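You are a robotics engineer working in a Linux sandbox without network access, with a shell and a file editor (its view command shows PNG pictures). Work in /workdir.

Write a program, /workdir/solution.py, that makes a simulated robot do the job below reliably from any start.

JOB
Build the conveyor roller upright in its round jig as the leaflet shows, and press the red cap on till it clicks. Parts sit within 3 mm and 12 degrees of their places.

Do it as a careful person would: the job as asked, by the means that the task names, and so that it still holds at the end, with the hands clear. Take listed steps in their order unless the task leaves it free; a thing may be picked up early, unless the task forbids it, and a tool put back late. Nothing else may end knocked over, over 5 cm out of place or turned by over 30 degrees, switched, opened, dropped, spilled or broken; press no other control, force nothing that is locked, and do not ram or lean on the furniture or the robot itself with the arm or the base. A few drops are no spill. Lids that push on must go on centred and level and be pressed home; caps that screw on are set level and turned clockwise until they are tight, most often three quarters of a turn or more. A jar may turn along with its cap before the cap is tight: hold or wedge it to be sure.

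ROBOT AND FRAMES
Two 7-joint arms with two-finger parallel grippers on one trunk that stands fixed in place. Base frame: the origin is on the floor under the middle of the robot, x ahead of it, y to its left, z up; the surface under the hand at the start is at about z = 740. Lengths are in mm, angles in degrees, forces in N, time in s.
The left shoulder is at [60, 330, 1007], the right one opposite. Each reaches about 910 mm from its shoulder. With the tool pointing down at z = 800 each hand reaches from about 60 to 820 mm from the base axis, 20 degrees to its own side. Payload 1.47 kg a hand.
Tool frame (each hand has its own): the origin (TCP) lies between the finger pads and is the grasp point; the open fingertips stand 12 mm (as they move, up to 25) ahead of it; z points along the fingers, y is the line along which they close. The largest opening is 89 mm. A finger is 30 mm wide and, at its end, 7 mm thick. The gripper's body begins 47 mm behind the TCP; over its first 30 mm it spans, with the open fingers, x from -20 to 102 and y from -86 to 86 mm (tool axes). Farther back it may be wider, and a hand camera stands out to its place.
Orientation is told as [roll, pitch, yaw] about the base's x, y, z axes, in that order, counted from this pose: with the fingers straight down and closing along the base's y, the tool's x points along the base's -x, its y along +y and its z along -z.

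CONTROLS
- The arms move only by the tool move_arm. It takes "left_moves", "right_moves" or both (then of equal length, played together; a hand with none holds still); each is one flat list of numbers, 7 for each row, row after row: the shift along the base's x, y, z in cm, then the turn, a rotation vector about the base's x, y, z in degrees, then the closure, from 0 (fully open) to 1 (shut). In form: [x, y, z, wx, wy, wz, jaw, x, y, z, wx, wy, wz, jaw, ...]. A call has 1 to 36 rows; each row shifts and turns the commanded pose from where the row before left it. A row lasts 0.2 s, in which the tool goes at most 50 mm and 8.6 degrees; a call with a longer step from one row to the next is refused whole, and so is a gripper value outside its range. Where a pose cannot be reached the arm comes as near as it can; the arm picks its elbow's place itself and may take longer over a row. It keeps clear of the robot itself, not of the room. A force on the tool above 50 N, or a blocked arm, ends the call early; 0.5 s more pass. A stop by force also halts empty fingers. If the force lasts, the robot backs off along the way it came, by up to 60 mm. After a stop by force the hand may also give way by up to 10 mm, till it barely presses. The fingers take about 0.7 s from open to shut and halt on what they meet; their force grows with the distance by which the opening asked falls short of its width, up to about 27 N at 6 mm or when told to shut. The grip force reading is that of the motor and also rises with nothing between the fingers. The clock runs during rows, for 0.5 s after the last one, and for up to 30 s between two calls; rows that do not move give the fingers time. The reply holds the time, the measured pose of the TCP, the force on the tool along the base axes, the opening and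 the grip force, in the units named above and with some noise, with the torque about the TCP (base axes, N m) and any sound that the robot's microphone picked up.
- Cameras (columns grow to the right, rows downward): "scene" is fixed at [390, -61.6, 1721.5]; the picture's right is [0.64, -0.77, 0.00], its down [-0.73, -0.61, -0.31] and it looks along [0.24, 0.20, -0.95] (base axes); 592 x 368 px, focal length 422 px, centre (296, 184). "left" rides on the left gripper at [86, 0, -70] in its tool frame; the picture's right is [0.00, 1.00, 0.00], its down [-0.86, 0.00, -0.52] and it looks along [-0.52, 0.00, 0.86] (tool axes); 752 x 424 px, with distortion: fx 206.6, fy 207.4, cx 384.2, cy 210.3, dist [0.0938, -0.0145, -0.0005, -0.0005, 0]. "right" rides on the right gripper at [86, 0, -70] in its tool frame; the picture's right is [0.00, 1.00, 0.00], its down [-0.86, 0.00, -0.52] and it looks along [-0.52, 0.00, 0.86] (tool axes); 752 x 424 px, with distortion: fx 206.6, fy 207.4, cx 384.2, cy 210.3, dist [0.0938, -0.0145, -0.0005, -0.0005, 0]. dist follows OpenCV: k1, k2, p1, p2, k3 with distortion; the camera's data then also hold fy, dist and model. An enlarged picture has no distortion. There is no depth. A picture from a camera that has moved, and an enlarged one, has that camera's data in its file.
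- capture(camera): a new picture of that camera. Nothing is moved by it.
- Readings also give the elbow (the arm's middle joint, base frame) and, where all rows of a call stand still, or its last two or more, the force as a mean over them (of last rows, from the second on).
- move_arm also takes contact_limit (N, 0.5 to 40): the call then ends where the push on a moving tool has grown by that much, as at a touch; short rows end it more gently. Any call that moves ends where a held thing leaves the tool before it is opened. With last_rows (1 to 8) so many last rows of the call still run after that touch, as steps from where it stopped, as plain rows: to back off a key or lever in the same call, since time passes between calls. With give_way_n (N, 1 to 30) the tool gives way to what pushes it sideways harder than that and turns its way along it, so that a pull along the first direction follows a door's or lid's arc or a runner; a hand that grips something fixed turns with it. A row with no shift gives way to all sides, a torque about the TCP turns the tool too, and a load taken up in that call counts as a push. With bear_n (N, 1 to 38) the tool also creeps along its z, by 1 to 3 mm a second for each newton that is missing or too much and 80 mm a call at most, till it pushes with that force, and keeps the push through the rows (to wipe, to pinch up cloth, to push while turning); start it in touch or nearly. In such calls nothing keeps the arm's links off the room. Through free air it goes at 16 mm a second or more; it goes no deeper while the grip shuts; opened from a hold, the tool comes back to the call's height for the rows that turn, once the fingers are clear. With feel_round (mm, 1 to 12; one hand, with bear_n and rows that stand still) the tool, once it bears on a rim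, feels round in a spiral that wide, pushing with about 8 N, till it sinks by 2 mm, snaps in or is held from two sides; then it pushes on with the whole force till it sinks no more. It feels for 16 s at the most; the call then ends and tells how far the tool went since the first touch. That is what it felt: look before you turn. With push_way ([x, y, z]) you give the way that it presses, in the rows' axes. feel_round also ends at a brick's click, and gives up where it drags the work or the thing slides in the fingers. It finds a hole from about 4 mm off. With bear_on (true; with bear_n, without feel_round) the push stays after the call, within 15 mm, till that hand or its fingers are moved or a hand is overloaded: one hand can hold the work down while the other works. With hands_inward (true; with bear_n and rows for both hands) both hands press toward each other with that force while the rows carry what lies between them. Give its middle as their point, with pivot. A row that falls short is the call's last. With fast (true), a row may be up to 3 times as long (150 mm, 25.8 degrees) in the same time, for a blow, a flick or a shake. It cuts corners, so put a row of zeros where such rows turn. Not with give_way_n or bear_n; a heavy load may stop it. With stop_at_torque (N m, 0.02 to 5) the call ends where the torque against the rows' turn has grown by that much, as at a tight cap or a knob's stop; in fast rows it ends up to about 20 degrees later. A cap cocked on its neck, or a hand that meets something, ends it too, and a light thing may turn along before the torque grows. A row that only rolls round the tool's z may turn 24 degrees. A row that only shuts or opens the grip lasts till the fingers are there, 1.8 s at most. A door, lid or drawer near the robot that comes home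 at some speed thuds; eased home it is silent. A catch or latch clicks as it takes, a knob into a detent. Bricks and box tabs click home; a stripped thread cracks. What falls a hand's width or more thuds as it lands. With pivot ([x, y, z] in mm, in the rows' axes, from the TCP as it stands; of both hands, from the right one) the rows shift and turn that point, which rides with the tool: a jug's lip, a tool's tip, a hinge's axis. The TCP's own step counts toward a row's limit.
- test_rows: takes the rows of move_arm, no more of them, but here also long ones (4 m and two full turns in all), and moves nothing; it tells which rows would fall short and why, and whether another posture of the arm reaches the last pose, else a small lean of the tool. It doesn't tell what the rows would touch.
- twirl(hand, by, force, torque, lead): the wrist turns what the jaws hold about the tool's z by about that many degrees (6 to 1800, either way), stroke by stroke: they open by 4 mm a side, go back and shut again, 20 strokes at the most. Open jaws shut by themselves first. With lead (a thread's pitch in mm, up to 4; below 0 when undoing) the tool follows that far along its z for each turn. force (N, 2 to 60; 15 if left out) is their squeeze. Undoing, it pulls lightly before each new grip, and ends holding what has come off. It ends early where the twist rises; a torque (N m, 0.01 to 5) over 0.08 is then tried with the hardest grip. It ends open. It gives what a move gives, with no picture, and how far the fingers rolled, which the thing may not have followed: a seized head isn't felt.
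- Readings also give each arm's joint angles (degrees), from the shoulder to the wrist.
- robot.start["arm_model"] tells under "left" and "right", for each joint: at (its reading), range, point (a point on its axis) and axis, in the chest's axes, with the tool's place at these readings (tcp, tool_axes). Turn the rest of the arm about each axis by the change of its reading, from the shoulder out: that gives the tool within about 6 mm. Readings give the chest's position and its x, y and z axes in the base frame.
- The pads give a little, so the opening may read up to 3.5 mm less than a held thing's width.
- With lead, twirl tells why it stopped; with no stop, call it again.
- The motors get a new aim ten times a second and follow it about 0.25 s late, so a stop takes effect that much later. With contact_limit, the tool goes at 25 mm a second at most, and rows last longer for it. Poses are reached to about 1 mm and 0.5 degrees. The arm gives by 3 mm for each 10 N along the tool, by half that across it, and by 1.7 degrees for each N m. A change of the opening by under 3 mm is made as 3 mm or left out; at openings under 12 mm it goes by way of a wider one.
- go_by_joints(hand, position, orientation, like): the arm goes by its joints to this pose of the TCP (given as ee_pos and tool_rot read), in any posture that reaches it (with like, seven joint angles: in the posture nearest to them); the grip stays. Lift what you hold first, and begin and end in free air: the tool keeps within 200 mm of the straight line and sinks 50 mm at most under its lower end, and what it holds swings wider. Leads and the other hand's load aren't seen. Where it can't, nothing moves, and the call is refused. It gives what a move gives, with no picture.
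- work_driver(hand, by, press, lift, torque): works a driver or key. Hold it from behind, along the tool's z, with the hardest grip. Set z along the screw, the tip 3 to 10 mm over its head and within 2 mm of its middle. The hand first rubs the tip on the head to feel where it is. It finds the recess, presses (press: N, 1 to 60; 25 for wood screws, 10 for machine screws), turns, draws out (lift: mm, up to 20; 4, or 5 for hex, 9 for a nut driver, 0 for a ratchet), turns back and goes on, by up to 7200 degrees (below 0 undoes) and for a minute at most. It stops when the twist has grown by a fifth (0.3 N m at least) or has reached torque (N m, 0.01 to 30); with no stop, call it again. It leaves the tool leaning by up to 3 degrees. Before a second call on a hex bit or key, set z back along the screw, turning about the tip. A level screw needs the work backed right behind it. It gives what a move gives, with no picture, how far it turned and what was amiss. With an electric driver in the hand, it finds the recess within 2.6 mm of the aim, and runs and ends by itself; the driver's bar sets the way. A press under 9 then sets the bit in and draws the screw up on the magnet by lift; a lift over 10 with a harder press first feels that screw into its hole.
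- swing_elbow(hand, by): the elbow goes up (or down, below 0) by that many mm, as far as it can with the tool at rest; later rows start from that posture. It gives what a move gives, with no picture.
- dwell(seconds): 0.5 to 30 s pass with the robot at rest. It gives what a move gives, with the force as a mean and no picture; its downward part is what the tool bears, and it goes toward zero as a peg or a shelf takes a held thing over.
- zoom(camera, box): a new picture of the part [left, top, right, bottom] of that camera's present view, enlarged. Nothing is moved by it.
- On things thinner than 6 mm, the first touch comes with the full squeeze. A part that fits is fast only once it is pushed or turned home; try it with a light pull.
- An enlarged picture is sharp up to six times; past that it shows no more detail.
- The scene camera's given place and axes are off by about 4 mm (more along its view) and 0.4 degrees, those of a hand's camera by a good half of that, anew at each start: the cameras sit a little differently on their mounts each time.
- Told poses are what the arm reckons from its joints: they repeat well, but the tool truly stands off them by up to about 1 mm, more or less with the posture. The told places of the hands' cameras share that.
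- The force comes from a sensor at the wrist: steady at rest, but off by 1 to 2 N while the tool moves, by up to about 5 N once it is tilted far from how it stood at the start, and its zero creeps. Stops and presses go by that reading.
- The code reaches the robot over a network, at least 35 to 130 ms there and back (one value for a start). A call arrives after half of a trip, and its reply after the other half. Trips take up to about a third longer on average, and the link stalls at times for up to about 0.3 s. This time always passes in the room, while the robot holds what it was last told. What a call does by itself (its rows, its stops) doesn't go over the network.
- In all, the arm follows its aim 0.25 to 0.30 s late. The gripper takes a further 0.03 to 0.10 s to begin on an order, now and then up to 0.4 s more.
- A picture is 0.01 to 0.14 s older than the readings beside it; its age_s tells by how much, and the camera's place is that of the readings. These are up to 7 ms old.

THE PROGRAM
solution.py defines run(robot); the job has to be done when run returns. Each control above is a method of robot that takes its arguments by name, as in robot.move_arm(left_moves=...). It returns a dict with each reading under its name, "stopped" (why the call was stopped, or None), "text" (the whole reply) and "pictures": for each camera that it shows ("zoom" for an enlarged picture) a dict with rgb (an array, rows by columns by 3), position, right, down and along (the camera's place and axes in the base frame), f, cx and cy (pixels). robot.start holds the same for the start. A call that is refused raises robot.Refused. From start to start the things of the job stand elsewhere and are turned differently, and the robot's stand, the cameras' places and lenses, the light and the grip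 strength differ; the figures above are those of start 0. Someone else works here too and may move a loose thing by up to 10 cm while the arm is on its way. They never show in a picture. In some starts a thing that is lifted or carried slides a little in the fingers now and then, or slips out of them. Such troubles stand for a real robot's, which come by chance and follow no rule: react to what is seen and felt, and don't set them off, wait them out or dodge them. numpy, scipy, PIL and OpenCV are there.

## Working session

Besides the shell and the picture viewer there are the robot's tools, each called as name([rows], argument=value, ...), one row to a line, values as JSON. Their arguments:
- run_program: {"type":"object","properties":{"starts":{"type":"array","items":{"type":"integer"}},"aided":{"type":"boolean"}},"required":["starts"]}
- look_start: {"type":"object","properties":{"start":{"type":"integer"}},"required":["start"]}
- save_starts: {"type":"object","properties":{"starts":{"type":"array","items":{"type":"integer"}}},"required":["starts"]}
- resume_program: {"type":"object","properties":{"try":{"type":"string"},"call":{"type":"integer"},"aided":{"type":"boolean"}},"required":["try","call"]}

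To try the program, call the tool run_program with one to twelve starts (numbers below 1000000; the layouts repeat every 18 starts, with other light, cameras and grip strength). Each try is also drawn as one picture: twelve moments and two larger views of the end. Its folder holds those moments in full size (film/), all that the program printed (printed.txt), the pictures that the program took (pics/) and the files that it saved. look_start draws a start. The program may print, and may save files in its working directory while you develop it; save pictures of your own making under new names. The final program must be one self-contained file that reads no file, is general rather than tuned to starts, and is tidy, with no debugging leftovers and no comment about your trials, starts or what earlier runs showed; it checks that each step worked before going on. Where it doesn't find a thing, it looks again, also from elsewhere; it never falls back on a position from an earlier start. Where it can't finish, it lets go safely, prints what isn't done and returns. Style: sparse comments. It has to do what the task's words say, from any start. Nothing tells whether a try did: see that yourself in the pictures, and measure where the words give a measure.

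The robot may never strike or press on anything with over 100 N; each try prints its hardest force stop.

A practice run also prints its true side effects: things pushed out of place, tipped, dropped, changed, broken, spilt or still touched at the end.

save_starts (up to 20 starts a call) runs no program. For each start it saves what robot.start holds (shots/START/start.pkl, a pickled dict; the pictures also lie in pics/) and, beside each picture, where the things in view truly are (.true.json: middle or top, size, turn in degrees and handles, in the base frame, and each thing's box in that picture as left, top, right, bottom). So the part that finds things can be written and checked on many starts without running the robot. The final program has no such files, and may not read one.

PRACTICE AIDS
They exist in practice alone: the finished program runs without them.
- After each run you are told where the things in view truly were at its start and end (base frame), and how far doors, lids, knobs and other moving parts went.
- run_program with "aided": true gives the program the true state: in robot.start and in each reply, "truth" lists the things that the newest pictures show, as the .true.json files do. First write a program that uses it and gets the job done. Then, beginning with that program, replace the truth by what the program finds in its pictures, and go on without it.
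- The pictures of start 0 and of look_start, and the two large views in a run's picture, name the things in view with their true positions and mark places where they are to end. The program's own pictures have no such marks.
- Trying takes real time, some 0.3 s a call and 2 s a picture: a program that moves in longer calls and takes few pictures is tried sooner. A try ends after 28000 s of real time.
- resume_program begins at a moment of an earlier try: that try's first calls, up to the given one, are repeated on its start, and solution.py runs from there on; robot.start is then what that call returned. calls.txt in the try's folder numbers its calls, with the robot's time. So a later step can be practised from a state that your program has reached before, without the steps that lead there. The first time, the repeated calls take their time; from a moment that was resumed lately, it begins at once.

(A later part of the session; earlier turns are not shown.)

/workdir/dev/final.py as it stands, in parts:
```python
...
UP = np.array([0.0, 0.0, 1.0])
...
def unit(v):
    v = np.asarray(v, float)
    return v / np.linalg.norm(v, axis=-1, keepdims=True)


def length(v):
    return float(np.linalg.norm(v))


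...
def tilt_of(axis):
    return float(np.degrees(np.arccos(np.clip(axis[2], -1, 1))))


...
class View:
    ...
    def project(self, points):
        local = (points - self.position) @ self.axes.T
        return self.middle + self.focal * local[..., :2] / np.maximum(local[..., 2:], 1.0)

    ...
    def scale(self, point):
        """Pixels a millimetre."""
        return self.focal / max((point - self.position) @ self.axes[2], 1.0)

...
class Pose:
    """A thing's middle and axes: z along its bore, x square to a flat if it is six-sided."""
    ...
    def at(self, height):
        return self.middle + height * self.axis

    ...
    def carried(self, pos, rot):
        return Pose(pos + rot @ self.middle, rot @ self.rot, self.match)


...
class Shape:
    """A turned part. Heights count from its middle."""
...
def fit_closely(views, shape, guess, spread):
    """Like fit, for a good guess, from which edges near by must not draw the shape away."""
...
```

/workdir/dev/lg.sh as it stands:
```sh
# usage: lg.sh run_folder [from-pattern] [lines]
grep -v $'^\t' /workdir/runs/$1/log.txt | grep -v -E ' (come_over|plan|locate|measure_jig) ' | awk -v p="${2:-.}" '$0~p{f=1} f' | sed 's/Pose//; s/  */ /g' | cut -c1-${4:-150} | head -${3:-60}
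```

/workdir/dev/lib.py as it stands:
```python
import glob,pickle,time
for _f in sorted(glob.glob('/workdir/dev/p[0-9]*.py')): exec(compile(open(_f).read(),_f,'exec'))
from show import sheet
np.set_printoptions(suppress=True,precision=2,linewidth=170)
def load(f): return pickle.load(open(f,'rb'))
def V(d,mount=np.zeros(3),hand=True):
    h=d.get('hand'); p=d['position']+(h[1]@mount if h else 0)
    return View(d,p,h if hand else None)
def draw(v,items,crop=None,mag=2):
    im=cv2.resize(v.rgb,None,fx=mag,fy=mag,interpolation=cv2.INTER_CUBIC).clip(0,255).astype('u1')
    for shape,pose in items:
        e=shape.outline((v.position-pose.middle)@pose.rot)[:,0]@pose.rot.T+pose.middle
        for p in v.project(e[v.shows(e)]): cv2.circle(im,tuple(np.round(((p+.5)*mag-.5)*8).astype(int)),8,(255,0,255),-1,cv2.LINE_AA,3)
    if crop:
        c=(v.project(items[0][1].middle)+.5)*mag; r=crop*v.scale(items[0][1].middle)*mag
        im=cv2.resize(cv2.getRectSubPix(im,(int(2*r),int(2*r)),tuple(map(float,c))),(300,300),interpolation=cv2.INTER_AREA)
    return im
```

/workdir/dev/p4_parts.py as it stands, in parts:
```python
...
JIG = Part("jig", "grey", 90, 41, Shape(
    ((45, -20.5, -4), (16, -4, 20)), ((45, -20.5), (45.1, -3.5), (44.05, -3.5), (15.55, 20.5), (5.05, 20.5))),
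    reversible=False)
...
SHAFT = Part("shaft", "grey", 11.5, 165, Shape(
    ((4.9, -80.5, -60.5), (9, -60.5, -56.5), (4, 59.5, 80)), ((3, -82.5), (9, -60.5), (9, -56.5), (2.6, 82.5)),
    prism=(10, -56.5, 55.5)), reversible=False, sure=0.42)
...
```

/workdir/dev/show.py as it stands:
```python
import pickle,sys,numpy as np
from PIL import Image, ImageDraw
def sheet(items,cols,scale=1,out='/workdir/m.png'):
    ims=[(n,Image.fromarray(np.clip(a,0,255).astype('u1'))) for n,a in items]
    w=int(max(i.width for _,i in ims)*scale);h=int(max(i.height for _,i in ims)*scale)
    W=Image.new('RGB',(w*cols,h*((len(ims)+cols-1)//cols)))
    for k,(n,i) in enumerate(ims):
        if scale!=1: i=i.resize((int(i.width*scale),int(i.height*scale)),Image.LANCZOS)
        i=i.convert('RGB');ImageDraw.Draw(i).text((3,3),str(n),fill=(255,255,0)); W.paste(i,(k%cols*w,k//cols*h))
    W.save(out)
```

```bash
cd /workdir/dev; cat > t22.py <<'E'
from lib import *
import re
ims=[]
for run in ('018_start4','018_start3','018_start6','016_start0','016_start2'):
    vs=load(f'../runs/{run}/views.pkl'); log=open(f'../runs/{run}/log.txt').read()
    n=0
    for m in re.finditer(r'look_in_hand -> view(\d+) held \[(.*?)\] lean (\S+) roll (\S+) m \S+ w 11',log):
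        k=int(m.group(1)); d=vs[k]; v=V(d); l=np.radians(float(m.group(3))); ax=np.array([np.sin(l),0,-np.cos(l)])
        h=Pose(np.array(eval(m.group(2))),np.column_stack([np.cross([0,1,0],ax),[0,1,0],ax]),1.0).carried(*v.hand[:2])
        t=[x for x in d['truth'] if 'shaft' in x['name']]; j=[x for x in d['truth'] if 'jig' in x['name']]
        ah=unit(v.hand[1][:,2]*[1,1,0]); B=np.array([ah,np.cross(UP,ah),UP])
        if t and j and tilt_of(h.axis)<10: print(run,k,'est-true',B@(h.middle-t[0]['centre']),'tilt',round(tilt_of(h.axis),1),t[0].get('tilt'),'foot-jig',B@(h.at(-82.5)-j[0]['centre']-20.5*UP))
        n+=1
        if run=='018_start4' and k in(12,13): ims.append((f'{k}',draw(v,[(SHAFT.shape,h)],None,2)[:,452:1052]))
    if run=='018_start4':
        v=V(vs[10]); ims.append(('jig',cv2.resize(draw(v,[(JIG.shape,Pose(np.array([649.1,-243.7,766.5])))],None,2)[:,328:1176],(848,848))[:,124:724]))
sheet(ims,3,1)
E
python3 t22.py
```

```text
018_start4 11 est-true [0.2  0.31 0.51] tilt 1.3 2 foot-jig [-56.72  45.92  24.53]
018_start4 12 est-true [ 0.11  0.16 -0.23] tilt 0.0 1 foot-jig [ 1.2   0.07 -1.24]
018_start4 13 est-true [ 0.08 -0.34  0.12] tilt 0.5 0 foot-jig [3.71 0.14 1.12]
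018_start4 14 est-true [-0.06  0.25  0.89] tilt 0.0 0 foot-jig [-1.45  0.4   0.89]
018_start4 15 est-true [ 0.97  0.04 -0.15] tilt 0.0 0 foot-jig [ 5.24 -0.3   0.85]
018_start4 16 est-true [0.48 0.27 0.91] tilt 0.0 0 foot-jig [-3.08 -0.11  0.91]
018_start4 17 est-true [ 1.03 -0.26  0.1 ] tilt 0.0 0 foot-jig [1.97 1.8  1.09]
018_start4 18 est-true [ 0.52 -0.44 -0.11] tilt 0.5 0 foot-jig [ 1.85 -1.99  0.9 ]
018_start4 35 est-true [1.35 0.05 0.1 ] tilt 0.5 0 foot-jig [-56.28  44.47  26.11]
018_start4 36 est-true [ 0.93 -0.27  0.03] tilt 0.3 1 foot-jig [ 2.82 -1.4   1.03]
018_start4 37 est-true [0.24 0.14 0.19] tilt 0.3 1 foot-jig [ 4.3  -0.46  1.2 ]
018_start4 38 est-true [0.93 0.15 1.43] tilt 0.0 1 foot-jig [-0.72 -1.37  1.43]
018_start4 39 est-true [ 0.75  0.16 -0.2 ] tilt 1.0 1 foot-jig [ 4.92 -0.57  0.82]
018_start4 40 est-true [ 1.15 -0.26  1.04] tilt 0.0 1 foot-jig [-2.34 -0.7   1.04]
018_start4 41 est-true [ 0.79  0.32 -0.42] tilt 0.4 1 foot-jig [1.31 1.63 0.58]
018_start4 42 est-true [-0.09  0.31  1.16] tilt 0.0 0 foot-jig [ 1.36 -2.6   1.16]
018_start4 51 est-true [ 0.78  0.53 -0.04] tilt 0.1 0 foot-jig [-55.2   45.66  24.96]
018_start4 52 est-true [ 1.11  0.01 -0.31] tilt 0.6 0 foot-jig [  0.93   0.34 -21.31]
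018_start3 11 est-true [0.72 0.37 0.44] tilt 1.0 0 foot-jig [-55.37  45.45  25.45]
018_start3 12 est-true [ 1.25 -0.54  0.41] tilt 0.5 0 foot-jig [ 0.59 -0.4  -0.59]
018_start3 13 est-true [ 1.28 -0.1   0.56] tilt 0.0 0 foot-jig [ 3.07 -0.19  0.55]
018_start3 14 est-true [ 0.23  0.15 -0.46] tilt 0.3 0 foot-jig [-2.13 -0.33  0.55]
018_start3 15 est-true [ 0.57 -0.5   0.43] tilt 0.0 0 foot-jig [4.22 0.02 0.43]
018_start3 16 est-true [ 0.66 -0.44 -0.24] tilt 0.0 0 foot-jig [-4.21  0.23  0.75]
018_start3 17 est-true [ 0.84 -0.06  0.65] tilt 0.0 0 foot-jig [0.66 2.35 0.65]
018_start3 18 est-true [ 1.32 -0.21 -0.3 ] tilt 0.0 0 foot-jig [ 0.87 -2.41  0.7 ]
018_start3 41 est-true [ 0.22 -0.39  0.03] tilt 0.6 0 foot-jig [-55.89 -45.81  26.03]
018_start3 42 est-true [ 0.41 -0.17 -0.58] tilt 0.7 0 foot-jig [ -0.31  -0.09 -21.57]
018_start6 13 est-true [0.36 0.52 1.21] tilt 0.0 0 foot-jig [-55.61  45.12  25.21]
018_start6 14 est-true [ 1.09 -0.07  0.3 ] tilt 0.0 0 foot-jig [  0.35  -0.03 -20.7 ]
016_start0 11 est-true [0.3  0.07 0.73] tilt 0.0 0 foot-jig [-54.74  45.27  26.73]
016_start2 11 est-true [ 0.09 -0.61 -0.55] tilt 0.6 0 foot-jig [-55.82  44.06  26.45]
```

```bash
cd /workdir/dev; grep -n -m3 -A3 'stand_shaft Reach' ../runs/018_start3/log.txt | head -5 | cut -c1-140; awk '$2>105 && $2<135' ../runs/018_start3/calls.txt | tr '\n' ';'; echo; awk '$2>108 && $2<135' ../runs/018_start4/calls.txt | tr '\n' ';'
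```

```text
32: 105.2  124   stand_shaft Reach(left [684.0, 51.0, 847.0] az 340 lean 78 cost 6)
33- 111.4  131    measure_jig ->  Pose([698.2, 45.5, 766.4] tilt 0.0@0 spin 0.0 m 0.48) v10
34- 111.4  133    look_in_hand -> view11 held [3.4, -0.1, 14.9] lean 78.7 roll -0.0 m 0.52 w 11.2
35- 117.9  142    look_in_hand -> view12 held [3.5, -0.1, 15.3] lean 78.7 roll -0.0 m 0.50 w 11.2
--
58 105.2 s move_arm;59 105.3 s zoom;60 111.4 s move_arm;61 111.4 s zoom;62 111.7 s zoom;63 115.0 s move_arm;64 117.9 s move_arm;65 118.0 s zoom;66 120.9 s move_arm;67 122.1 s move_arm;68 125.2 s move_arm;69 125.3 s zoom;70 128.3 s move_arm;71 129.5 s move_arm;72 130.8 s move_arm;73 132.0 s move_arm;74 133.2 s move_arm;75 134.5 s move_arm;
60 108.5 s move_arm;61 108.6 s zoom;62 108.8 s zoom;63 112.4 s move_arm;64 115.4 s move_arm;65 115.4 s zoom;66 118.6 s move_arm;67 119.8 s move_arm;68 123.0 s move_arm;69 123.0 s zoom;70 126.1 s move_arm;71 127.3 s move_arm;72 128.4 s move_arm;73 131.4 s move_arm;74 131.4 s zoom;75 134.4 s move_arm;
```

```bash
cd /workdir/dev; cat > x1.py <<'E'
import numpy as np
def run(robot):
    def show(n,r):
        t=[x for x in r.get('truth') or [] if 'shaft' in x['name'] or 'jig' in x['name']]
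        print(n,r['t'],r['left_ee_pos'],r['left_tool_rot'],'F',r.get('left_mean force',r['left_force']),r['left_torque'],r['stopped'],[(x['centre'],x.get('tilt')) for x in t], r['text'].split('\n')[-1][:200] if 'feel' in n else '')
    def mv(n,row,k,**o): r=robot.move_arm(left_moves=(row+[0,0,0,1])*k,**o); show(n,r); return r
    mv('rest',[0,0,0],3)
    mv('down4',[0,0,-.14],27,contact_limit=4)
    mv('rest',[0,0,0],3)
    mv('down12',[0,0,-.14],15,contact_limit=12)
    mv('rest',[0,0,0],3)
    r=mv('feel',[0,0,0],3,bear_n=10,push_way=[0,0,-1],feel_round=4); print(r['text'][-500:])
    mv('rest',[0,0,0],3)
E
cp x1.py ../solution.py
```

```text
(no output)
```

resume_program(try="018_start3", call=63, aided=true)

```text
start 3: the program ran to its end; ended at 144 s after 7 calls; force stops 0; side effects: roller shaft is still touched; picture: runs/019_start3/film.png
truly, at the start (base frame, mm): round roller jig middle [698.0, 46.0, 766.0], turned -179.0 degrees; six-sided roller shaft middle [600.0, -11.0, 767.0], turned -94.0 degrees; black conveyor wheel middle [654.0, 166.0, 753.0], turned 178.0 degrees; long white spacer middle [701.0, -33.0, 764.0], turned 54.0 degrees; black conveyor wheel middle [564.0, 247.0, 753.0], turned -144.0 degrees; short blue spacer middle [792.0, -255.0, 757.0], turned 101.0 degrees; black conveyor wheel middle [687.0, 290.0, 753.0], turned 142.0 degrees; orange drive gear middle [570.0, -207.0, 754.0], turned -12.0 degrees; yellow bearing bush middle [577.0, -309.0, 753.0], turned 37.0 degrees; red retaining cap middle [781.0, -130.0, 753.0], turned 57.0 degrees
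truly, at the end (base frame, mm): round roller jig middle [697.0, 48.0, 767.0], turned -175.0 degrees; six-sided roller shaft middle [695.0, 49.0, 848.0], turned -6.0 degrees; black conveyor wheel middle [654.0, 166.0, 753.0], turned 178.0 degrees; long white spacer middle [701.0, -33.0, 764.0], turned 54.0 degrees; black conveyor wheel middle [564.0, 247.0, 753.0], turned -144.0 degrees; short blue spacer middle [792.0, -255.0, 757.0], turned 101.0 degrees; black conveyor wheel middle [687.0, 290.0, 753.0], turned 142.0 degrees; orange drive gear middle [570.0, -207.0, 754.0], turned -12.0 degrees; yellow bearing bush middle [577.0, -309.0, 753.0], turned 37.0 degrees; red retaining cap middle [781.0, -130.0, 753.0], turned 57.0 degrees; roller kit board middle [675.0, -10.0, 754.0], turned -90.0 degrees; conveyor roller leaflet middle [967.0, -17.0, 873.0], turned -94.0 degrees
rest 116.2 [684.0, 50.3, 880.8] [-0.2, 78.4, 160.0] F [0.8, 1.76, -1.53] [-0.09, -0.03, -0.27] None [([698.0, 46.0, 766.0], 0), ([698.0, 46.0, 881.0], 0)] 
down4 119.2 [684.0, 50.7, 867.3] [-0.1, 78.3, 160.1] F [0.1, 1.6, -2.2] [-0.1, -0.05, -0.25] stopped in row 12 (left hand): the force on the tool changed by as much as was asked; the commanded pose now lies on the row's line, as far along as the tool got [([698.0, 46.0, 766.0], 0), ([698.0, 46.0, 867.0], 0)] 
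rest 120.5 [684.3, 50.8, 868.6] [-0.2, 78.4, 160.0] F [0.15, 1.56, -2.26] [-0.09, -0.06, -0.24] None [([698.0, 46.0, 766.0], 0), ([698.0, 46.0, 869.0], 0)] 
down12 122.6 [684.4, 50.2, 867.2] [-0.6, 78.7, 159.6] F [0.8, 1.8, -1.4] [-0.06, 0.01, -0.28] stopped in row 8 (left hand): the force on the tool changed by as much as was asked; the commanded pose now lies on the row's line, as far along as the tool got [([698.0, 46.0, 766.0], 0), ([698.0, 45.0, 868.0], 0)] 
rest 123.8 [684.5, 50.2, 867.5] [-0.5, 78.7, 159.7] F [0.38, 1.91, -1.68] [-0.07, 0.04, -0.29] None [([698.0, 46.0, 766.0], 0), ([698.0, 46.0, 868.0], 0)] 
feel 142.3 [680.9, 53.4, 847.2] [1.4, 80.3, 161.1] F [0.35, 1.58, 5.64] [-0.27, -0.34, -0.23] None [([697.0, 47.0, 767.0], 1), ([695.0, 49.0, 848.0], 2)] chest axes: [[1.0, 0.0, 0.0], [0.0, 1.0, 0.0001], [0.0, -0.0001, 1.0]]
[0.3, 40.1, -180.0]
right_force: [-0.3, 0.6, -0.1]
right_mean force: [-0.35, 0.5, 0.05]
right_torque: [-0.09, -0.04, -0.03]
right_grip_width: 88.8
right_grip_force: 0.0
right_joint angles: [-0.1, -72.6, 8.5, 159.3, 5.4, 53.1, 3.8]
right_elbow: [-204.0, -321.9, 1143.9]
left joints allow a turn about the tool's z of: [290.0, -280.0]
the left tool went since the first touch: [-3.3, 2.8, -0.1]
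chest position: [-0.1, -0.3, 1006.8]
chest axes: [[1.0, 0.0, 0.0], [0.0, 1.0, 0.0001], [0.0, -0.0001, 1.0]]
rest 143.5 [680.8, 53.8, 847.2] [1.0, 80.1, 160.7] F [8.42, -2.7, 6.25] [-0.21, -0.29, -0.21] None [([697.0, 48.0, 767.0], 1), ([695.0, 49.0, 848.0], 2)]
```

```bash
cd /workdir/dev; cat > x1.py <<'E'
import numpy as np
def run(robot):
    def show(n,r):
        t=[x for x in r.get('truth') or [] if 'shaft' in x['name'] or 'jig' in x['name']]
        print(n,r['t'],r['left_ee_pos'],r['left_tool_rot'],'F',r.get('left_mean force',r['left_force']),r['left_torque'],str(r['stopped'])[:60],[(x['centre'],x.get('tilt')) for x in t])
    def mv(n,row,k,**o): r=robot.move_arm(left_moves=(row+[0,0,0,1])*k,**o); show(n,r); return r
    mv('rest',[0,0,0],3)
    mv('down4',[0,0,-.14],27,contact_limit=4)
    for f in (5,8,8,12,12): mv(f'bear{f}',[0,0,0],6,bear_n=f,push_way=[0,0,-1])
    mv('rest',[0,0,0],3)
E
cp x1.py ../solution.py
```

```text
(no output)
```

resume_program(try="018_start3", call=63, aided=true)

```text
start 3: the program ran to its end; ended at 130 s after 8 calls; force stops 0; side effects: roller shaft is still touched; picture: runs/020_start3/film.png
truly, at the start (base frame, mm): round roller jig middle [698.0, 46.0, 766.0], turned -179.0 degrees; six-sided roller shaft middle [600.0, -11.0, 767.0], turned -94.0 degrees; black conveyor wheel middle [654.0, 166.0, 753.0], turned 178.0 degrees; long white spacer middle [701.0, -33.0, 764.0], turned 54.0 degrees; black conveyor wheel middle [564.0, 247.0, 753.0], turned -144.0 degrees; short blue spacer middle [792.0, -255.0, 757.0], turned 101.0 degrees; black conveyor wheel middle [687.0, 290.0, 753.0], turned 142.0 degrees; orange drive gear middle [570.0, -207.0, 754.0], turned -12.0 degrees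; yellow bearing bush middle [577.0, -309.0, 753.0], turned 37.0 degrees; red retaining cap middle [781.0, -130.0, 753.0], turned 57.0 degrees
truly, at the end (base frame, mm): round roller jig middle [698.0, 46.0, 766.0], turned -179.0 degrees; six-sided roller shaft middle [698.0, 46.0, 847.0], turned -21.0 degrees; black conveyor wheel middle [654.0, 166.0, 753.0], turned 178.0 degrees; long white spacer middle [701.0, -33.0, 764.0], turned 54.0 degrees; black conveyor wheel middle [564.0, 247.0, 753.0], turned -144.0 degrees; short blue spacer middle [792.0, -255.0, 757.0], turned 101.0 degrees; black conveyor wheel middle [687.0, 290.0, 753.0], turned 142.0 degrees; orange drive gear middle [570.0, -207.0, 754.0], turned -12.0 degrees; yellow bearing bush middle [577.0, -309.0, 753.0], turned 37.0 degrees; red retaining cap middle [781.0, -130.0, 753.0], turned 57.0 degrees; roller kit board middle [675.0, -10.0, 754.0], turned -90.0 degrees; conveyor roller leaflet middle [967.0, -17.0, 873.0], turned -94.0 degrees
rest 116.2 [684.0, 50.3, 880.8] [-0.2, 78.4, 160.0] F [0.8, 1.76, -1.53] [-0.09, -0.03, -0.27] None [([698.0, 46.0, 766.0], 0), ([698.0, 46.0, 881.0], 0)]
down4 119.2 [684.0, 50.7, 867.3] [-0.1, 78.3, 160.1] F [0.1, 1.6, -2.2] [-0.1, -0.05, -0.25] stopped in row 12 (left hand): the force on the tool changed [([698.0, 46.0, 766.0], 0), ([698.0, 46.0, 867.0], 0)]
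bear5 121.1 [684.2, 50.4, 853.4] [-0.2, 78.4, 160.0] F [0.03, 1.89, -1.27] [-0.08, -0.04, -0.23] None [([698.0, 46.0, 766.0], 0), ([698.0, 46.0, 853.0], 0)]
bear8 122.9 [684.3, 50.6, 847.3] [0.0, 78.6, 160.3] F [-1.95, 2.33, 4.46] [-0.03, 0.08, -0.19] None [([698.0, 46.0, 766.0], 0), ([698.0, 46.0, 847.0], 0)]
bear8 124.7 [684.4, 50.6, 847.2] [0.1, 78.8, 160.4] F [-2.75, 2.6, 7.29] [0.01, 0.14, -0.19] None [([698.0, 46.0, 766.0], 0), ([698.0, 46.0, 847.0], 0)]
bear12 126.5 [684.4, 50.5, 847.1] [0.1, 79.2, 160.4] F [-3.89, 3.27, 10.31] [-0.02, 0.05, -0.17] None [([698.0, 46.0, 766.0], 0), ([698.0, 46.0, 847.0], 0)]
bear12 128.4 [684.5, 50.5, 847.1] [0.1, 79.2, 160.4] F [-4.16, 3.46, 10.88] [-0.03, 0.03, -0.17] None [([698.0, 46.0, 766.0], 0), ([698.0, 46.0, 847.0], 0)]
rest 129.6 [684.5, 50.5, 847.0] [0.1, 79.2, 160.4] F [-4.27, 3.51, 11.36] [-0.03, 0.03, -0.18] None [([698.0, 46.0, 766.0], 0), ([698.0, 46.0, 847.0], 0)]
```

resume_program(try="018_start4", call=63, aided=true)

```text
start 4: the program ran to its end; ended at 127 s after 8 calls; force stops 0; side effects: roller shaft is still touched; picture: runs/021_start4/film.png
truly, at the start (base frame, mm): round roller jig middle [649.0, -244.0, 766.0], turned -118.0 degrees; six-sided roller shaft middle [650.0, 39.0, 767.0], turned -35.0 degrees; black conveyor wheel middle [579.0, 78.0, 753.0], turned -10.0 degrees; long white spacer middle [795.0, -255.0, 764.0], turned 76.0 degrees; black conveyor wheel middle [740.0, 222.0, 753.0], turned -56.0 degrees; short blue spacer middle [598.0, -20.0, 757.0], turned -30.0 degrees; black conveyor wheel middle [567.0, 198.0, 751.0], turned 160.0 degrees; orange drive gear middle [599.0, -120.0, 754.0], turned 80.0 degrees; yellow bearing bush middle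 [842.0, -195.0, 753.0], turned -17.0 degrees; red retaining cap middle [718.0, 71.0, 753.0], turned 30.0 degrees; roller kit board middle [725.0, 40.0, 754.0], turned -90.0 degrees
truly, at the end (base frame, mm): round roller jig middle [649.0, -244.0, 766.0], turned -118.0 degrees; six-sided roller shaft middle [649.0, -245.0, 847.0], turned -40.0 degrees; black conveyor wheel middle [579.0, 78.0, 753.0], turned -10.0 degrees; long white spacer middle [795.0, -255.0, 764.0], turned 76.0 degrees; black conveyor wheel middle [740.0, 222.0, 753.0], turned -56.0 degrees; short blue spacer middle [598.0, -20.0, 757.0], turned -30.0 degrees; black conveyor wheel middle [567.0, 198.0, 751.0], turned 160.0 degrees; orange drive gear middle [599.0, -120.0, 754.0], turned 80.0 degrees; yellow bearing bush middle [842.0, -195.0, 753.0], turned -17.0 degrees; red retaining cap middle [718.0, 71.0, 753.0], turned 30.0 degrees; roller kit board middle [725.0, 40.0, 754.0], turned -90.0 degrees
rest 113.6 [638.1, -235.0, 881.3] [0.0, 77.8, 139.8] F [-0.26, -0.24, -0.74] [0.05, 0.07, 0.04] None [([649.0, -244.0, 766.0], 0), ([650.0, -245.0, 880.0], 0)]
down4 116.5 [638.0, -235.1, 868.3] [-0.1, 77.7, 139.7] F [-0.4, 0.0, -0.8] [0.1, 0.1, 0.04] stopped in row 12 (left hand): the force on the tool changed [([649.0, -244.0, 766.0], 0), ([650.0, -245.0, 867.0], 0)]
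bear5 118.3 [638.5, -235.1, 859.3] [0.0, 77.7, 139.8] F [-1.38, 0.73, 0.05] [0.09, 0.12, 0.06] None [([649.0, -244.0, 766.0], 0), ([650.0, -245.0, 858.0], 1)]
bear8 120.1 [638.0, -235.2, 848.8] [0.0, 77.9, 139.8] F [-2.44, 1.48, 2.41] [0.18, 0.21, 0.04] None [([649.0, -244.0, 766.0], 0), ([649.0, -245.0, 848.0], 1)]
bear8 121.9 [638.1, -235.3, 848.8] [0.0, 78.0, 139.9] F [-5.05, 3.57, 7.09] [0.16, 0.18, 0.06] None [([649.0, -244.0, 766.0], 0), ([650.0, -245.0, 848.0], 1)]
bear12 123.7 [638.1, -235.1, 848.7] [0.3, 78.2, 140.2] F [-5.89, 3.96, 10.06] [0.18, 0.23, 0.06] None [([649.0, -244.0, 766.0], 0), ([650.0, -245.0, 848.0], 0)]
bear12 125.5 [638.0, -235.1, 848.6] [0.1, 78.5, 140.1] F [-5.73, 3.7, 10.83] [0.12, 0.14, 0.05] None [([649.0, -244.0, 766.0], 0), ([649.0, -245.0, 847.0], 0)]
rest 126.7 [638.0, -235.1, 848.6] [0.1, 78.5, 140.1] F [-4.97, 3.01, 10.82] [0.1, 0.13, 0.04] None [([649.0, -244.0, 766.0], 0), ([649.0, -245.0, 847.0], 0)]
```

```bash
cd /workdir/dev; for s in 3 4 6; do echo == $s; grep -E 'slide_down|!!|heard|leant| add ' ../runs/018_start$s/log.txt | sed 's/  */ /g; s/slide_down -> //' | cut -c1-75 | cut -d' ' -f2,4- | tr '\n' ';' | cut -c1-1500; echo; done; sh lg.sh 018_start3 press_cap 22 130; sh lg.sh 018_start4 press_cap 22 130
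```

```text
== 3
54.8 add shaft False;174.9 stand_shaft !! Setback('the shaft does not go into the jig') ;201.7 add shaft True;296.8 add !! Setback('the shaft is not in its place') ;305.9 add shaft True;436.2 add black wheel False;503.5 True foot 797.5 seat 790.9;511.9 add white spacer False;552.8 True foot 805.6 seat 804.8;561.8 add black wheel False;611.0 True foot 840.6 seat 841.0;620.2 add blue spacer False;661.1 True foot 855.3 seat 855.0;669.2 add black wheel False;697.9 #380 left [675.4, 197.6, 968.4] F [-0.2, 0.9, -0.3] w 0.0 stoppe;697.9 thread !! Setback('the left hand was stopped: stopped in row 4 (;710.3 add black wheel True;766.2 True foot 876.5 seat 877.0;774.3 add orange gear False;821.0 True foot 890.4 seat 891.2;829.2 add yellow bush False;864.4 True foot 907.2 seat 907.0;872.6 add red cap False;903.6 True foot 923.1 seat 920.9;925.7 #529 right [703.9, 48.2, 963.6] F [-0.97, -0.51, 22.99] w 0.0 N;

== 4
53.4 add shaft False;166.1 stand_shaft !! Setback('the shaft does not go into the jig') ;193.4 add shaft True;260.3 measure_jig !! Setback('the jig is not where it was') ;286.6 add shaft True;413.0 stand_shaft !! Setback('the shaft does not go into the jig') ;437.9 add shaft True;523.3 add black wheel False;574.3 True foot 796.4 seat 791.2;585.8 add white spacer False;629.3 True foot 805.6 seat 805.4;638.1 add black wheel False;730.4 True foot 840.4 seat 841.2;739.0 add blue spacer False;777.9 True foot 855.0 seat 855.2;788.9 add black wheel False;833.5 True foot 876.6 seat 877.2;841.3 add orange gear False;898.9 True foot 890.7 seat 891.2;906.8 add yellow bush False;944.6 True foot 907.2 seat 907.2;955.2 add red cap False;989.3 True foot 923.2 seat 921.2;1288 right [660.0, -241.4, 962.8] F [-0.72, 0.42, 11.71] w 0.0 ;

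== 6
66.6 add shaft False;145.3 add black wheel False;199.6 True foot 799.1 seat 791.5;209.1 add white spacer False;251.0 True foot 805.8 seat 805.6;260.0 add black wheel False;319.5 True foot 841.0 seat 841.6;328.7 add blue spacer False;369.3 True foot 855.9 seat 855.5;377.9 add black wheel False;435.1 True foot 877.1 seat 877.4;443.9 add orange gear False;500.3 True foot 891.1 seat 891.4;510.1 add yellow bush False;550.6 True foot 907.8 seat 907.4;559.1 add red cap False;582.7 #350 right [618.7, -35.7, 929.7] F [-1.1, 0.9, 0.6] w 0.0 stoppe;582.7 thread !! Setback('the right hand was stopped: stopped in row 6 ;601.1 add red cap True;620.5 refine !! Setback('the red cap is no longer under the hand') ;633.6 add red cap True;785.8 pick !! Setback('the right hand was stopped: stopped in row 6 (r;802.4 add red cap True;963.7 add !! Setback('the red cap cannot be held the right way') ;975.4 add red cap True;1433 !! Setback('the red cap cannot be held the right way') ;1444 red cap True;1576 !! Setback('the red cap is no longer under the hand') ;1588 red cap True;1814 !! Setback('the red cap cannot be held the right way') ;1824 red cap True;2051 !! Setback('the red cap cannot be held the right way') ;2061 red cap True;2266 !! Setback('the red cap cannot be held the right way') ;2277 red cap True;2487 !! Setback('the red cap cannot be held the right way') ;

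 911.4 1150 press_cap ([698.4, 46.3, 929.4] tilt 0.4@55 spin 22.3 m 0.75)
 914.1 1151 #524 right [699.5, 46.2, 1011.9] F [-0.1, -0.1, 0.1] w 88.8 None
 915.7 1153 #525 right [699.5, 45.9, 1012.0] F [-0.2, -0.21, -0.23] w 0.0 None
 917.1 1154 #526 right [699.6, 45.9, 972.7] F [-0.06, 0.03, -0.4] w 0.0 None
 920.0 1162 #527 right [700.0, 46.4, 965.9] F [-0.5, 0.0, 1.1] w 0.0 stopped in row 12 (right hand): the force on the tool changed
 922.9 1180 #528 right [701.5, 47.5, 965.4] F [-0.81, -0.26, 11.21] w 0.0 None
 925.7 1198 #529 right [703.9, 48.2, 963.6] F [-0.97, -0.51, 22.99] w 0.0 None heard: snap
 927.3 1208 #530 right [700.4, 45.8, 964.1] F [-0.2, 0.0, 4.5] w 0.0 None
 933.0 1217 inspect -> ([698.5, 46.6, 928.7] tilt 0.4@25 spin 22.3 m 0.75) 
 933.0 1217 free_hands
1000.4 1265 press_cap ([649.5, -243.6, 929.7] tilt 0.2@-107 spin 19.3 m 0.76)
1003.1 1267 #556 right [658.2, -242.6, 1011.6] F [-0.2, 0.6, -0.9] w 88.7 None
1004.7 1268 #557 right [658.0, -242.0, 1012.5] F [-0.02, 0.41, -0.58] w 0.0 None
1006.3 1269 #558 right [658.0, -242.3, 971.4] F [0.01, 0.39, -0.63] w 0.0 None
1009.1 1275 #559 right [658.6, -242.1, 964.5] F [-0.1, 0.3, 0.0] w 0.0 stopped in row 11 (right hand): the force on the tool chang
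1011.9 1288 #560 right [660.0, -241.4, 962.8] F [-0.72, 0.42, 11.71] w 0.0 None heard: snap
1013.5 1293 #561 right [658.0, -241.6, 975.4] F [0.0, 0.5, -0.6] w 0.0 None
1019.2 1299 inspect -> ([649.4, -243.1, 928.7] tilt 0.1@144 spin 19.3 m 0.76) 
1019.2 1299 free_hands
```

```bash
cd /workdir/dev; grep -v $'^\t' ../runs/018_start6/log.txt | grep -v -E ' (come_over|plan|measure_jig|take_stock|survey|free_hands) ' | awk '/add red cap/{f=1} f' | grep -v -E 'approach red|pick red|pick ->|put_aside$'| sed 's/Pose//; s/  */ /g; s/ spin [0-9.]*//g' | cut -c1-140 | head -60
```

```text
 559.1 697 add red cap False
 562.8 700 locate -> ([576.7, -223.1, 753.4] tilt 0.0@-169 m 0.93) 
 562.8 700 approach -> [([576.7, -223.1, 753.4] tilt 0.0@-169 m 0.93), Reach(right [569.0, -224.0, 776.0] az 10 lean 47 cost 6)] 
 566.5 704 refine -> ([577.7, -223.1, 753.4] tilt 0.0@1 m 0.93) 
 580.5 722 look_in_hand -> view64 held [-10.8, 0.0, 20.7] lean 47.0 roll -0.0 m 0.81 w 15.9
 580.5 722 way_on -> Reach(right [658.0, 49.0, 950.0] az 30 lean 47 cost 3) 
 580.5 722 thread Reach(right [658.0, 49.0, 950.0] az 30 lean 47 cost 3)
 582.7 726 #350 right [618.7, -35.7, 929.7] F [-1.1, 0.9, 0.6] w 0.0 stopped in row 6 (right hand): the held thing left the tool; the comma 
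 582.7 726 thread !! Setback('the right hand was stopped: stopped in row 6 (right hand): the held thing left the tool; the commanded pose is
 582.7 726 free_hands
 587.0 732 survey
 601.1 745 add red cap True
 614.8 759 locate -> ([551.3, -149.5, 754.8] tilt 165.1@-12 m 0.54) 
 614.8 760 approach -> [([551.3, -149.5, 754.8] tilt 165.1@-12 m 0.54), Reach(right [544.0, -152.0, 777.0] az 20 lean 47 cost 41)] 
 620.5 765 refine !! Setback('the red cap is no longer under the hand') 
 620.5 765 free_hands
 623.9 767 survey
 633.6 776 add red cap True
 647.2 790 locate -> ([552.3, -150.0, 754.4] tilt 90.0@-12 m 0.55) 
 652.4 793 approach -> [([552.3, -150.0, 754.4] tilt 90.0@-12 m 0.55), Reach(right [555.0, -151.0, 776.0] az 348 lean -20 cost 35)] 
 655.7 796 refine -> ([553.6, -150.7, 754.4] tilt 90.0@-12 m 0.78) 
 670.4 820 way_down -> Reach(right [646.0, -79.0, 776.0] az 310 lean -20 cost 68) 
 689.4 846 put_aside -> ([644.6, -77.4, 754.4] tilt 90.0@-50 m 1.00) 
 693.7 851 locate -> ([643.5, -77.4, 754.4] tilt 90.0@-51 m 0.59) 
 693.7 851 approach -> [([643.5, -77.4, 754.4] tilt 90.0@-51 m 0.59), Reach(right [642.0, -78.0, 774.0] az 39 lean 5 cost 47)] 
 699.0 855 refine -> ([644.0, -76.3, 754.4] tilt 90.0@-50 m 0.52) 
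 713.1 874 way_down -> Reach(right [637.0, -80.0, 777.0] az 20 lean 25 cost 4) 
 726.0 898 put_aside -> ([644.5, -77.2, 754.4] tilt 90.0@-70 m 1.00) 
 729.4 903 locate -> ([648.4, -76.6, 754.4] tilt 90.0@-70 m 0.58) 
 729.4 903 approach -> [([648.4, -76.6, 754.4] tilt 90.0@-70 m 0.58), Reach(right [647.0, -77.0, 774.0] az 20 lean 5 cost 34)] 
 735.1 908 refine -> ([649.1, -75.6, 754.4] tilt 90.0@-69 m 0.56) 
 749.4 928 way_down -> Reach(right [637.0, -80.0, 777.0] az 20 lean 25 cost 4) 
 761.8 951 put_aside -> ([645.1, -77.7, 754.5] tilt 90.0@-70 m 1.00) 
 765.1 956 locate -> ([660.4, -72.7, 754.5] tilt 90.0@-71 m 0.58) 
 768.5 958 approach -> [([660.4, -72.7, 754.5] tilt 90.0@-71 m 0.58), Reach(right [659.0, -73.0, 774.0] az 19 lean 5 cost 35)] 
 771.8 961 refine -> ([660.9, -71.9, 754.5] tilt 90.0@-70 m 0.57) 
 785.8 981 #465 right [659.2, -72.8, 823.5] F [0.5, 0.1, 0.1] w 0.0 stopped in row 6 (right hand): the held thing left the tool; the comma
 785.8 981 pick !! Setback('the right hand was stopped: stopped in row 6 (right hand): the held thing left the tool; the commanded pose is n
 785.8 981 free_hands
 790.4 985 survey
 802.4 995 add red cap True
 815.7 1009 locate -> ([637.4, -52.1, 754.5] tilt 90.0@140 m 0.55) 
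 823.6 1015 approach -> [([637.4, -52.1, 754.5] tilt 90.0@140 m 0.55), Reach(left [636.0, -51.0, 774.0] az 320 lean 5 cost 55)] 
 826.9 1018 refine -> ([638.4, -52.5, 754.5] tilt 90.0@141 m 0.63) 
 840.8 1034 way_down -> Reach(left [644.0, -75.0, 774.0] az 310 lean 5 cost 42) 
 853.1 1055 put_aside -> ([644.8, -76.7, 754.7] tilt 90.0@130 m 1.00) 
 860.6 1063 locate -> ([641.1, -79.9, 754.7] tilt 90.0@130 m 0.56) 
 860.6 1063 approach -> [([641.1, -79.9, 754.7] tilt 90.0@130 m 0.56), Reach(right [640.0, -81.0, 774.0] az 40 lean 5 cost 48)] 
 865.7 1066 refine -> ([641.3, -79.1, 754.7] tilt 90.0@131 m 0.61) 
 880.4 1085 way_down -> Reach(right [637.0, -80.0, 777.0] az 20 lean 25 cost 4) 
 893.0 1108 put_aside -> ([645.6, -77.9, 754.5] tilt 90.0@110 m 1.00) 
 896.6 1113 locate -> ([647.7, -77.9, 754.5] tilt 90.0@110 m 0.55) 
 896.6 1113 approach -> [([647.7, -77.9, 754.5] tilt 90.0@110 m 0.55), Reach(right [646.0, -79.0, 774.0] az 20 lean 5 cost 34)] 
 901.7 1117 refine -> ([648.7, -76.9, 754.5] tilt 90.0@109 m 0.51) 
 916.1 1137 way_down -> Reach(right [637.0, -79.0, 777.0] az 20 lean 25 cost 4) 
 928.4 1159 put_aside -> ([644.5, -75.8, 754.5] tilt 90.0@110 m 1.00) 
 931.9 1164 locate -> ([645.4, -76.7, 754.5] tilt 90.0@110 m 0.58) 
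 931.9 1164 approach -> [([645.4, -76.7, 754.5] tilt 90.0@110 m 0.58), Reach(right [644.0, -77.0, 774.0] az 20 lean 5 cost 34)] 
 937.1 1169 refine -> ([645.9, -76.0, 754.5] tilt 90.0@108 m 0.56) 
 951.4 1188 way_down -> Reach(right [637.0, -79.0, 777.0] az 20 lean 25 cost 4) 
```

```bash
cd /workdir/dev; grep -v $'^\t' ../runs/018_start3/log.txt | grep -v -E ' (come_over|plan) ' | awk '$1+0>201 && $1+0<310' | sed 's/Pose//; s/  */ /g' | cut -c1-130; cat > t23.py <<'E'
from lib import *
ims=[]
vs=load('../runs/018_start4/views.pkl')
for k in (10,26):
    v=V(vs[k]); p=Pose(np.array([649.1,-243.7,766.5])); q=fit_closely([v],JIG.shape,p,[1,1,0,0,0,0]); print(k,q.middle,q.match)
    ims.append((f'jig{k}',draw(v,[(JIG.shape,q)],None,1)))
vs=load('../runs/018_start3/views.pkl')
import re
log=open('../runs/018_start3/log.txt').read()
ks=[int(m.group(2)) for m in re.finditer(r'(\d+\.\d) .*measure_jig .* v(\d+)',log) if 280<float(m.group(1))<298]
for k in ks: ims.append((f'{k}',draw(V(vs[k]),[],None,1))); print([x for x in vs[k]['truth'] if 'shaft' in x['name']])
sheet(ims,2,1)
E
python3 t23.py
```

```text
 201.7 273 take_stock -> board [524.7, -358.0] [823.6, 339.6] 745.9
 201.7 273 add shaft True
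 220.1 285 measure_jig -> ([698.0, 45.7, 766.4] tilt 0.0@0 spin 0.0 m 0.78) v21
 224.4 289 measure_jig -> ([698.1, 45.7, 766.4] tilt 0.0@0 spin 0.0 m 0.77) v22
 224.4 290 approach shaft ([571.7, 99.2, 759.9] tilt 90.0@-99 spin 50.7 m 0.37)
 231.3 301 locate -> ([571.8, 101.5, 759.9] tilt 90.0@-100 spin 50.0 m 0.40) 
 239.2 306 approach -> [([571.8, 101.5, 759.9] tilt 90.0@-100 spin 50.0 m 0.40), Reach(left [571.0, 98.0, 776.0] az 260 lean -22 c
 239.2 306 pick shaft ([571.8, 101.5, 759.9] tilt 90.0@-100 spin 50.0 m 0.40) Reach(left [571.0, 98.0, 776.0] az 260 lean -22 cost
 241.8 315 refine -> ([571.7, 102.9, 752.9] tilt 92.0@-100 spin 32.2 m 0.38) 
 261.4 336 pick -> ([571.7, 102.9, 752.9] tilt 92.0@-100 spin 32.2 m 0.38) 
 261.4 339 look_in_hand -> view25 held [-6.3, 0.2, 11.7] lean 53.0 roll 1.0 m 0.52 w 10.0
 261.4 339 way_on -> Reach(left [693.0, 48.0, 860.0] az 340 lean 53 cost 5) 
 261.4 339 stand_shaft Reach(left [693.0, 48.0, 860.0] az 340 lean 53 cost 5)
 268.4 348 measure_jig -> ([698.2, 45.9, 766.4] tilt 0.0@0 spin 0.0 m 0.60) v26
 268.4 349 look_in_hand -> view27 held [-29.9, -0.1, 29.0] lean 52.9 roll 0.9 m 0.44 w 10.0
 282.4 366 look_in_hand -> view28 held [-26.5, -0.1, 23.8] lean 57.4 roll 1.0 m 0.38 w 10.0
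 291.9 374 measure_jig -> ([698.2, 45.9, 766.4] tilt 0.0@0 spin 0.0 m 0.60) v29
 296.8 379 measure_jig -> ([697.9, 45.7, 766.4] tilt 0.0@0 spin 0.0 m 0.74) v30
 296.8 379 add !! Setback('the shaft is not in its place') 
 296.8 379 free_hands
 296.8 379 survey
 305.9 398 take_stock -> board [523.8, -358.0] [823.0, 340.1] 745.9
 305.9 398 add shaft True
10 [ 649.67 -244.78  766.5 ] 0.31479287854378946
26 [ 649.17 -244.95  766.5 ] 0.2894138401568826
[{'name': 'six-sided roller shaft', 'centre': [793.0, 18.0, 761.0], 'size': [18.0, 18.0, 165.0], 'yaw': -112.0, 'tilt': 102, 'foot_top_z': [734.0, 788.0]}]
[{'name': 'six-sided roller shaft', 'centre': [793.0, 18.0, 761.0], 'size': [18.0, 18.0, 165.0], 'yaw': -112.0, 'tilt': 102, 'foot_top_z': [734.0, 788.0]}]
```

View /workdir/m.png

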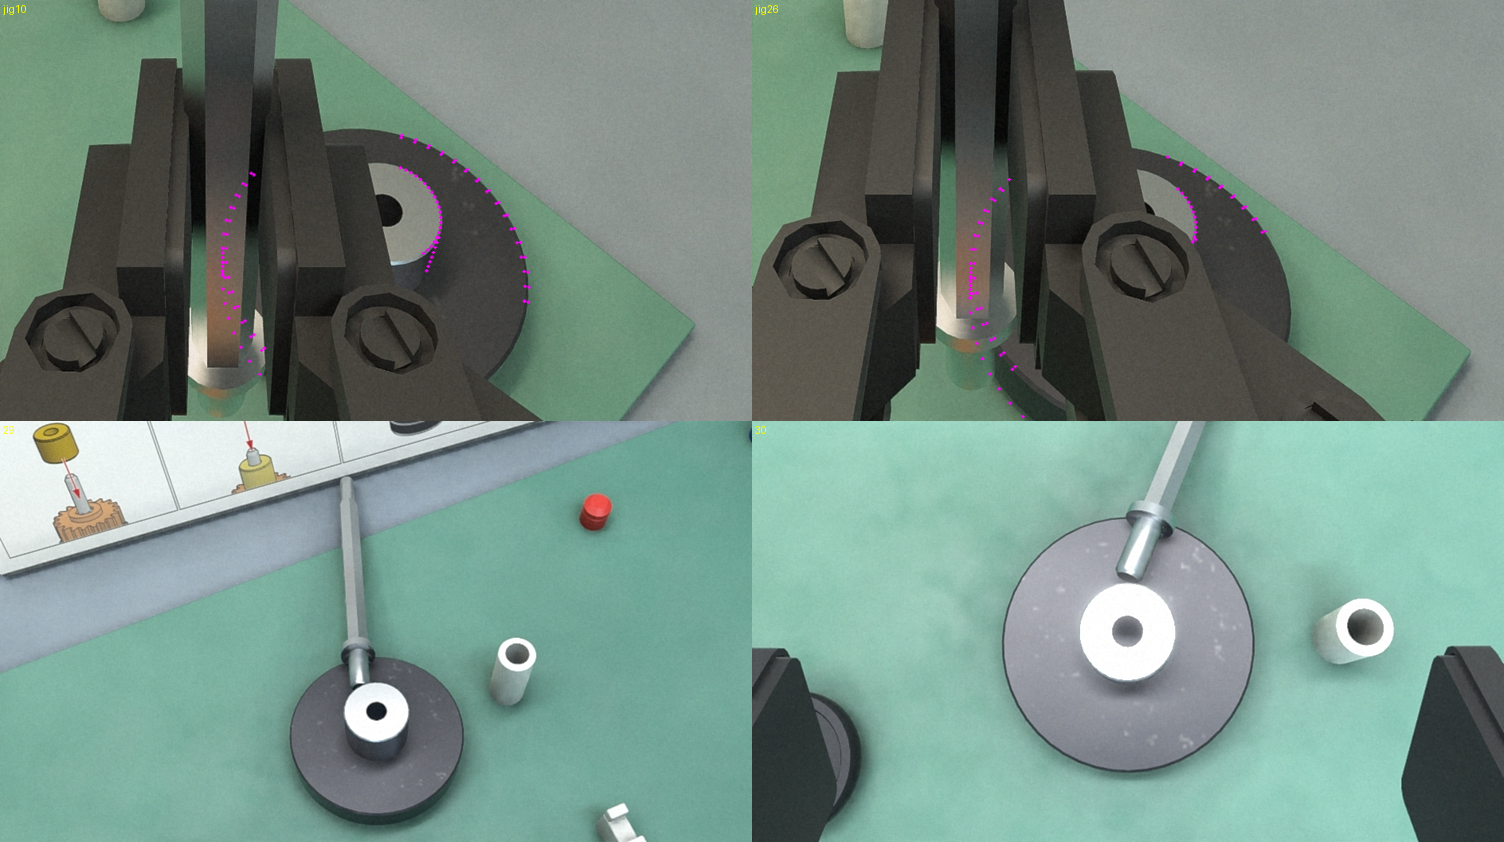

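```bash
cd /workdir/dev; python3 - <<'E'
from lib import *
vs=load('../runs/018_start3/views.pkl')
for k in range(24,36):
    d=vs[k]; print(k,d['hand'][0],[ (x['centre'],x['yaw'],x.get('tilt')) for x in d['truth'] if 'shaft' in x['name']])
E
grep -v $'^\t' ../runs/018_start3/log.txt | grep -v -E ' (come_over|plan|measure_jig) ' | awk '$1+0>305 && $1+0<437' | sed 's/Pose//; s/  */ /g' | cut -c1-130
```

```text
24 [570.9  97.8 825.9] [([570.0, 103.0, 753.0], 164.0, 92)]
25 [570.4  99.  825.7] [([571.0, 103.0, 803.0], 167.0, 92)]
26 [656.9 110.4 906.9] [([677.0, 103.0, 898.0], -50.0, 17)]
27 [656.9 110.4 906.9] [([677.0, 103.0, 898.0], -50.0, 17)]
28 [693.8  47.9 883.3] [([713.0, 41.0, 874.0], -50.0, 17)]
29 [ 527.3  122.1 1010.6] [([793.0, 18.0, 761.0], -112.0, 102)]
30 [661.3  44.7 923.8] [([793.0, 18.0, 761.0], -112.0, 102)]
31 [ 492.8  240.6 1116.7] [([793.0, 18.0, 761.0], -112.0, 102)]
32 [ 492.7 -259.2 1117.8] [([793.0, 18.0, 761.0], -112.0, 102)]
33 [666.   26.8 924.1] [([793.0, 18.0, 761.0], -112.0, 102)]
34 [661.   42.9 923.7] [([793.0, 18.0, 761.0], -112.0, 102)]
35 [791.4  24.9 960. ] [([793.0, 18.0, 761.0], -112.0, 102)]
 305.9 398 take_stock -> board [523.8, -358.0] [823.0, 340.1] 745.9
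 305.9 398 add shaft True
 323.8 411 approach shaft ([791.4, 25.0, 759.9] tilt 90.0@-26 spin 44.4 m 0.26)
 331.6 423 locate -> ([790.1, 21.2, 759.8] tilt 89.8@-20 spin 57.9 m 0.35) 
 338.1 427 approach -> [([790.1, 21.2, 759.8] tilt 89.8@-20 spin 57.9 m 0.35), Reach(left [781.0, 25.0, 776.0] az 340 lean 25 cost
 338.1 427 pick shaft ([790.1, 21.2, 759.8] tilt 89.8@-20 spin 57.9 m 0.35) Reach(left [781.0, 25.0, 776.0] az 340 lean 25 cost 10
 340.8 436 refine -> ([792.3, 20.5, 752.9] tilt 92.0@-20 spin 6.5 m 0.31) 
 360.4 455 pick -> ([792.3, 20.5, 752.9] tilt 92.0@-20 spin 6.5 m 0.31) 
 360.4 455 put_aside
 360.4 455 way_down -> Reach(left [636.0, -116.0, 776.0] az 320 lean 27 cost 3) 
 372.2 469 put_aside -> ([643.9, -122.8, 751.8] tilt 90.0@-40 spin 0.0 m 1.00) 
 372.2 469 approach shaft ([643.9, -122.8, 751.8] tilt 90.0@-40 spin 0.0 m 1.00)
 375.6 476 locate -> ([642.1, -125.9, 760.2] tilt 90.1@-39 spin 43.3 m 0.37) 
 386.6 484 approach -> [([642.1, -125.9, 760.2] tilt 90.1@-39 spin 43.3 m 0.37), Reach(right [645.0, -128.0, 776.0] az 321 lean -2
 386.6 484 pick shaft ([642.1, -125.9, 760.2] tilt 90.1@-39 spin 43.3 m 0.37) Reach(right [645.0, -128.0, 776.0] az 321 lean -22 c
 389.3 492 refine -> ([641.3, -124.8, 752.7] tilt 91.9@-39 spin 10.6 m 0.45) 
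 409.1 511 pick -> ([641.3, -124.8, 752.7] tilt 91.9@-39 spin 10.6 m 0.45) 
 409.1 514 look_in_hand -> view39 held [5.7, -0.1, 22.8] lean 70.0 roll -0.0 m 0.58 w 11.6
 409.1 514 way_on -> Reach(right [678.0, 34.0, 850.0] az 30 lean 70 cost 1) 
 409.1 514 stand_shaft Reach(right [678.0, 34.0, 850.0] az 30 lean 70 cost 1)
 415.2 523 look_in_hand -> view41 held [5.7, -0.1, 22.6] lean 70.0 roll -0.0 m 0.51 w 11.6
 426.5 538 look_in_hand -> view42 held [5.5, -0.3, 23.0] lean 70.8 roll -0.0 m 0.49 w 11.6
 436.2 550 inspect -> ([697.8, 46.0, 846.7] tilt 0.4@87 spin 27.6 m 0.51) 
 436.2 550 add black wheel False
 436.2 550 approach black wheel ([653.5, 167.0, 753.1] tilt 6.0@-35 spin 0.1 m 0.46)
```

```bash
cd /workdir/dev; cat > t24.py <<'E'
from lib import *
vs=load('../runs/018_start6/views.pkl'); ims=[]
for k,d in enumerate(vs):
    if k<62 or d['f']<600: continue
    t=[x for x in d['truth'] or [] if 'cap' in x['name']]
    if not t: continue
    v=V(d); c=np.array(t[0]['centre'],float)
    if length(v.project(c)-v.size/2)>150: continue
    if len(ims)<15:
        print(k,t[0]['centre'],t[0]['yaw'],t[0].get('tilt'),round(v.scale(c),1))
        ims.append((f'{k}',draw(v,[(Shape((),((0.1,0),)),Pose(c))],16,3)))
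sheet(ims,5,1)
E
python3 t24.py
```

```text
62 [577.0, -223.0, 753.0] 162.0 0 1.8
63 [577.0, -223.0, 753.0] 162.0 0 4.7
64 [577.0, -223.0, 803.0] 162.0 0 9.7
69 [552.0, -150.0, 754.0] -102.0 90 1.8
70 [552.0, -150.0, 754.0] -102.0 90 4.7
75 [552.0, -150.0, 754.0] -102.0 90 1.8
76 [552.0, -150.0, 754.0] -102.0 90 5.4
77 [643.0, -77.0, 754.0] -140.0 90 1.9
78 [643.0, -77.0, 754.0] -140.0 90 4.9
79 [648.0, -76.0, 754.0] -160.0 90 1.9
80 [648.0, -76.0, 754.0] -160.0 90 5.0
81 [660.0, -72.0, 754.0] 20.0 90 1.9
82 [660.0, -72.0, 754.0] 20.0 90 5.0
87 [638.0, -52.0, 754.0] 51.0 90 1.8
88 [638.0, -52.0, 754.0] 51.0 90 5.0
```

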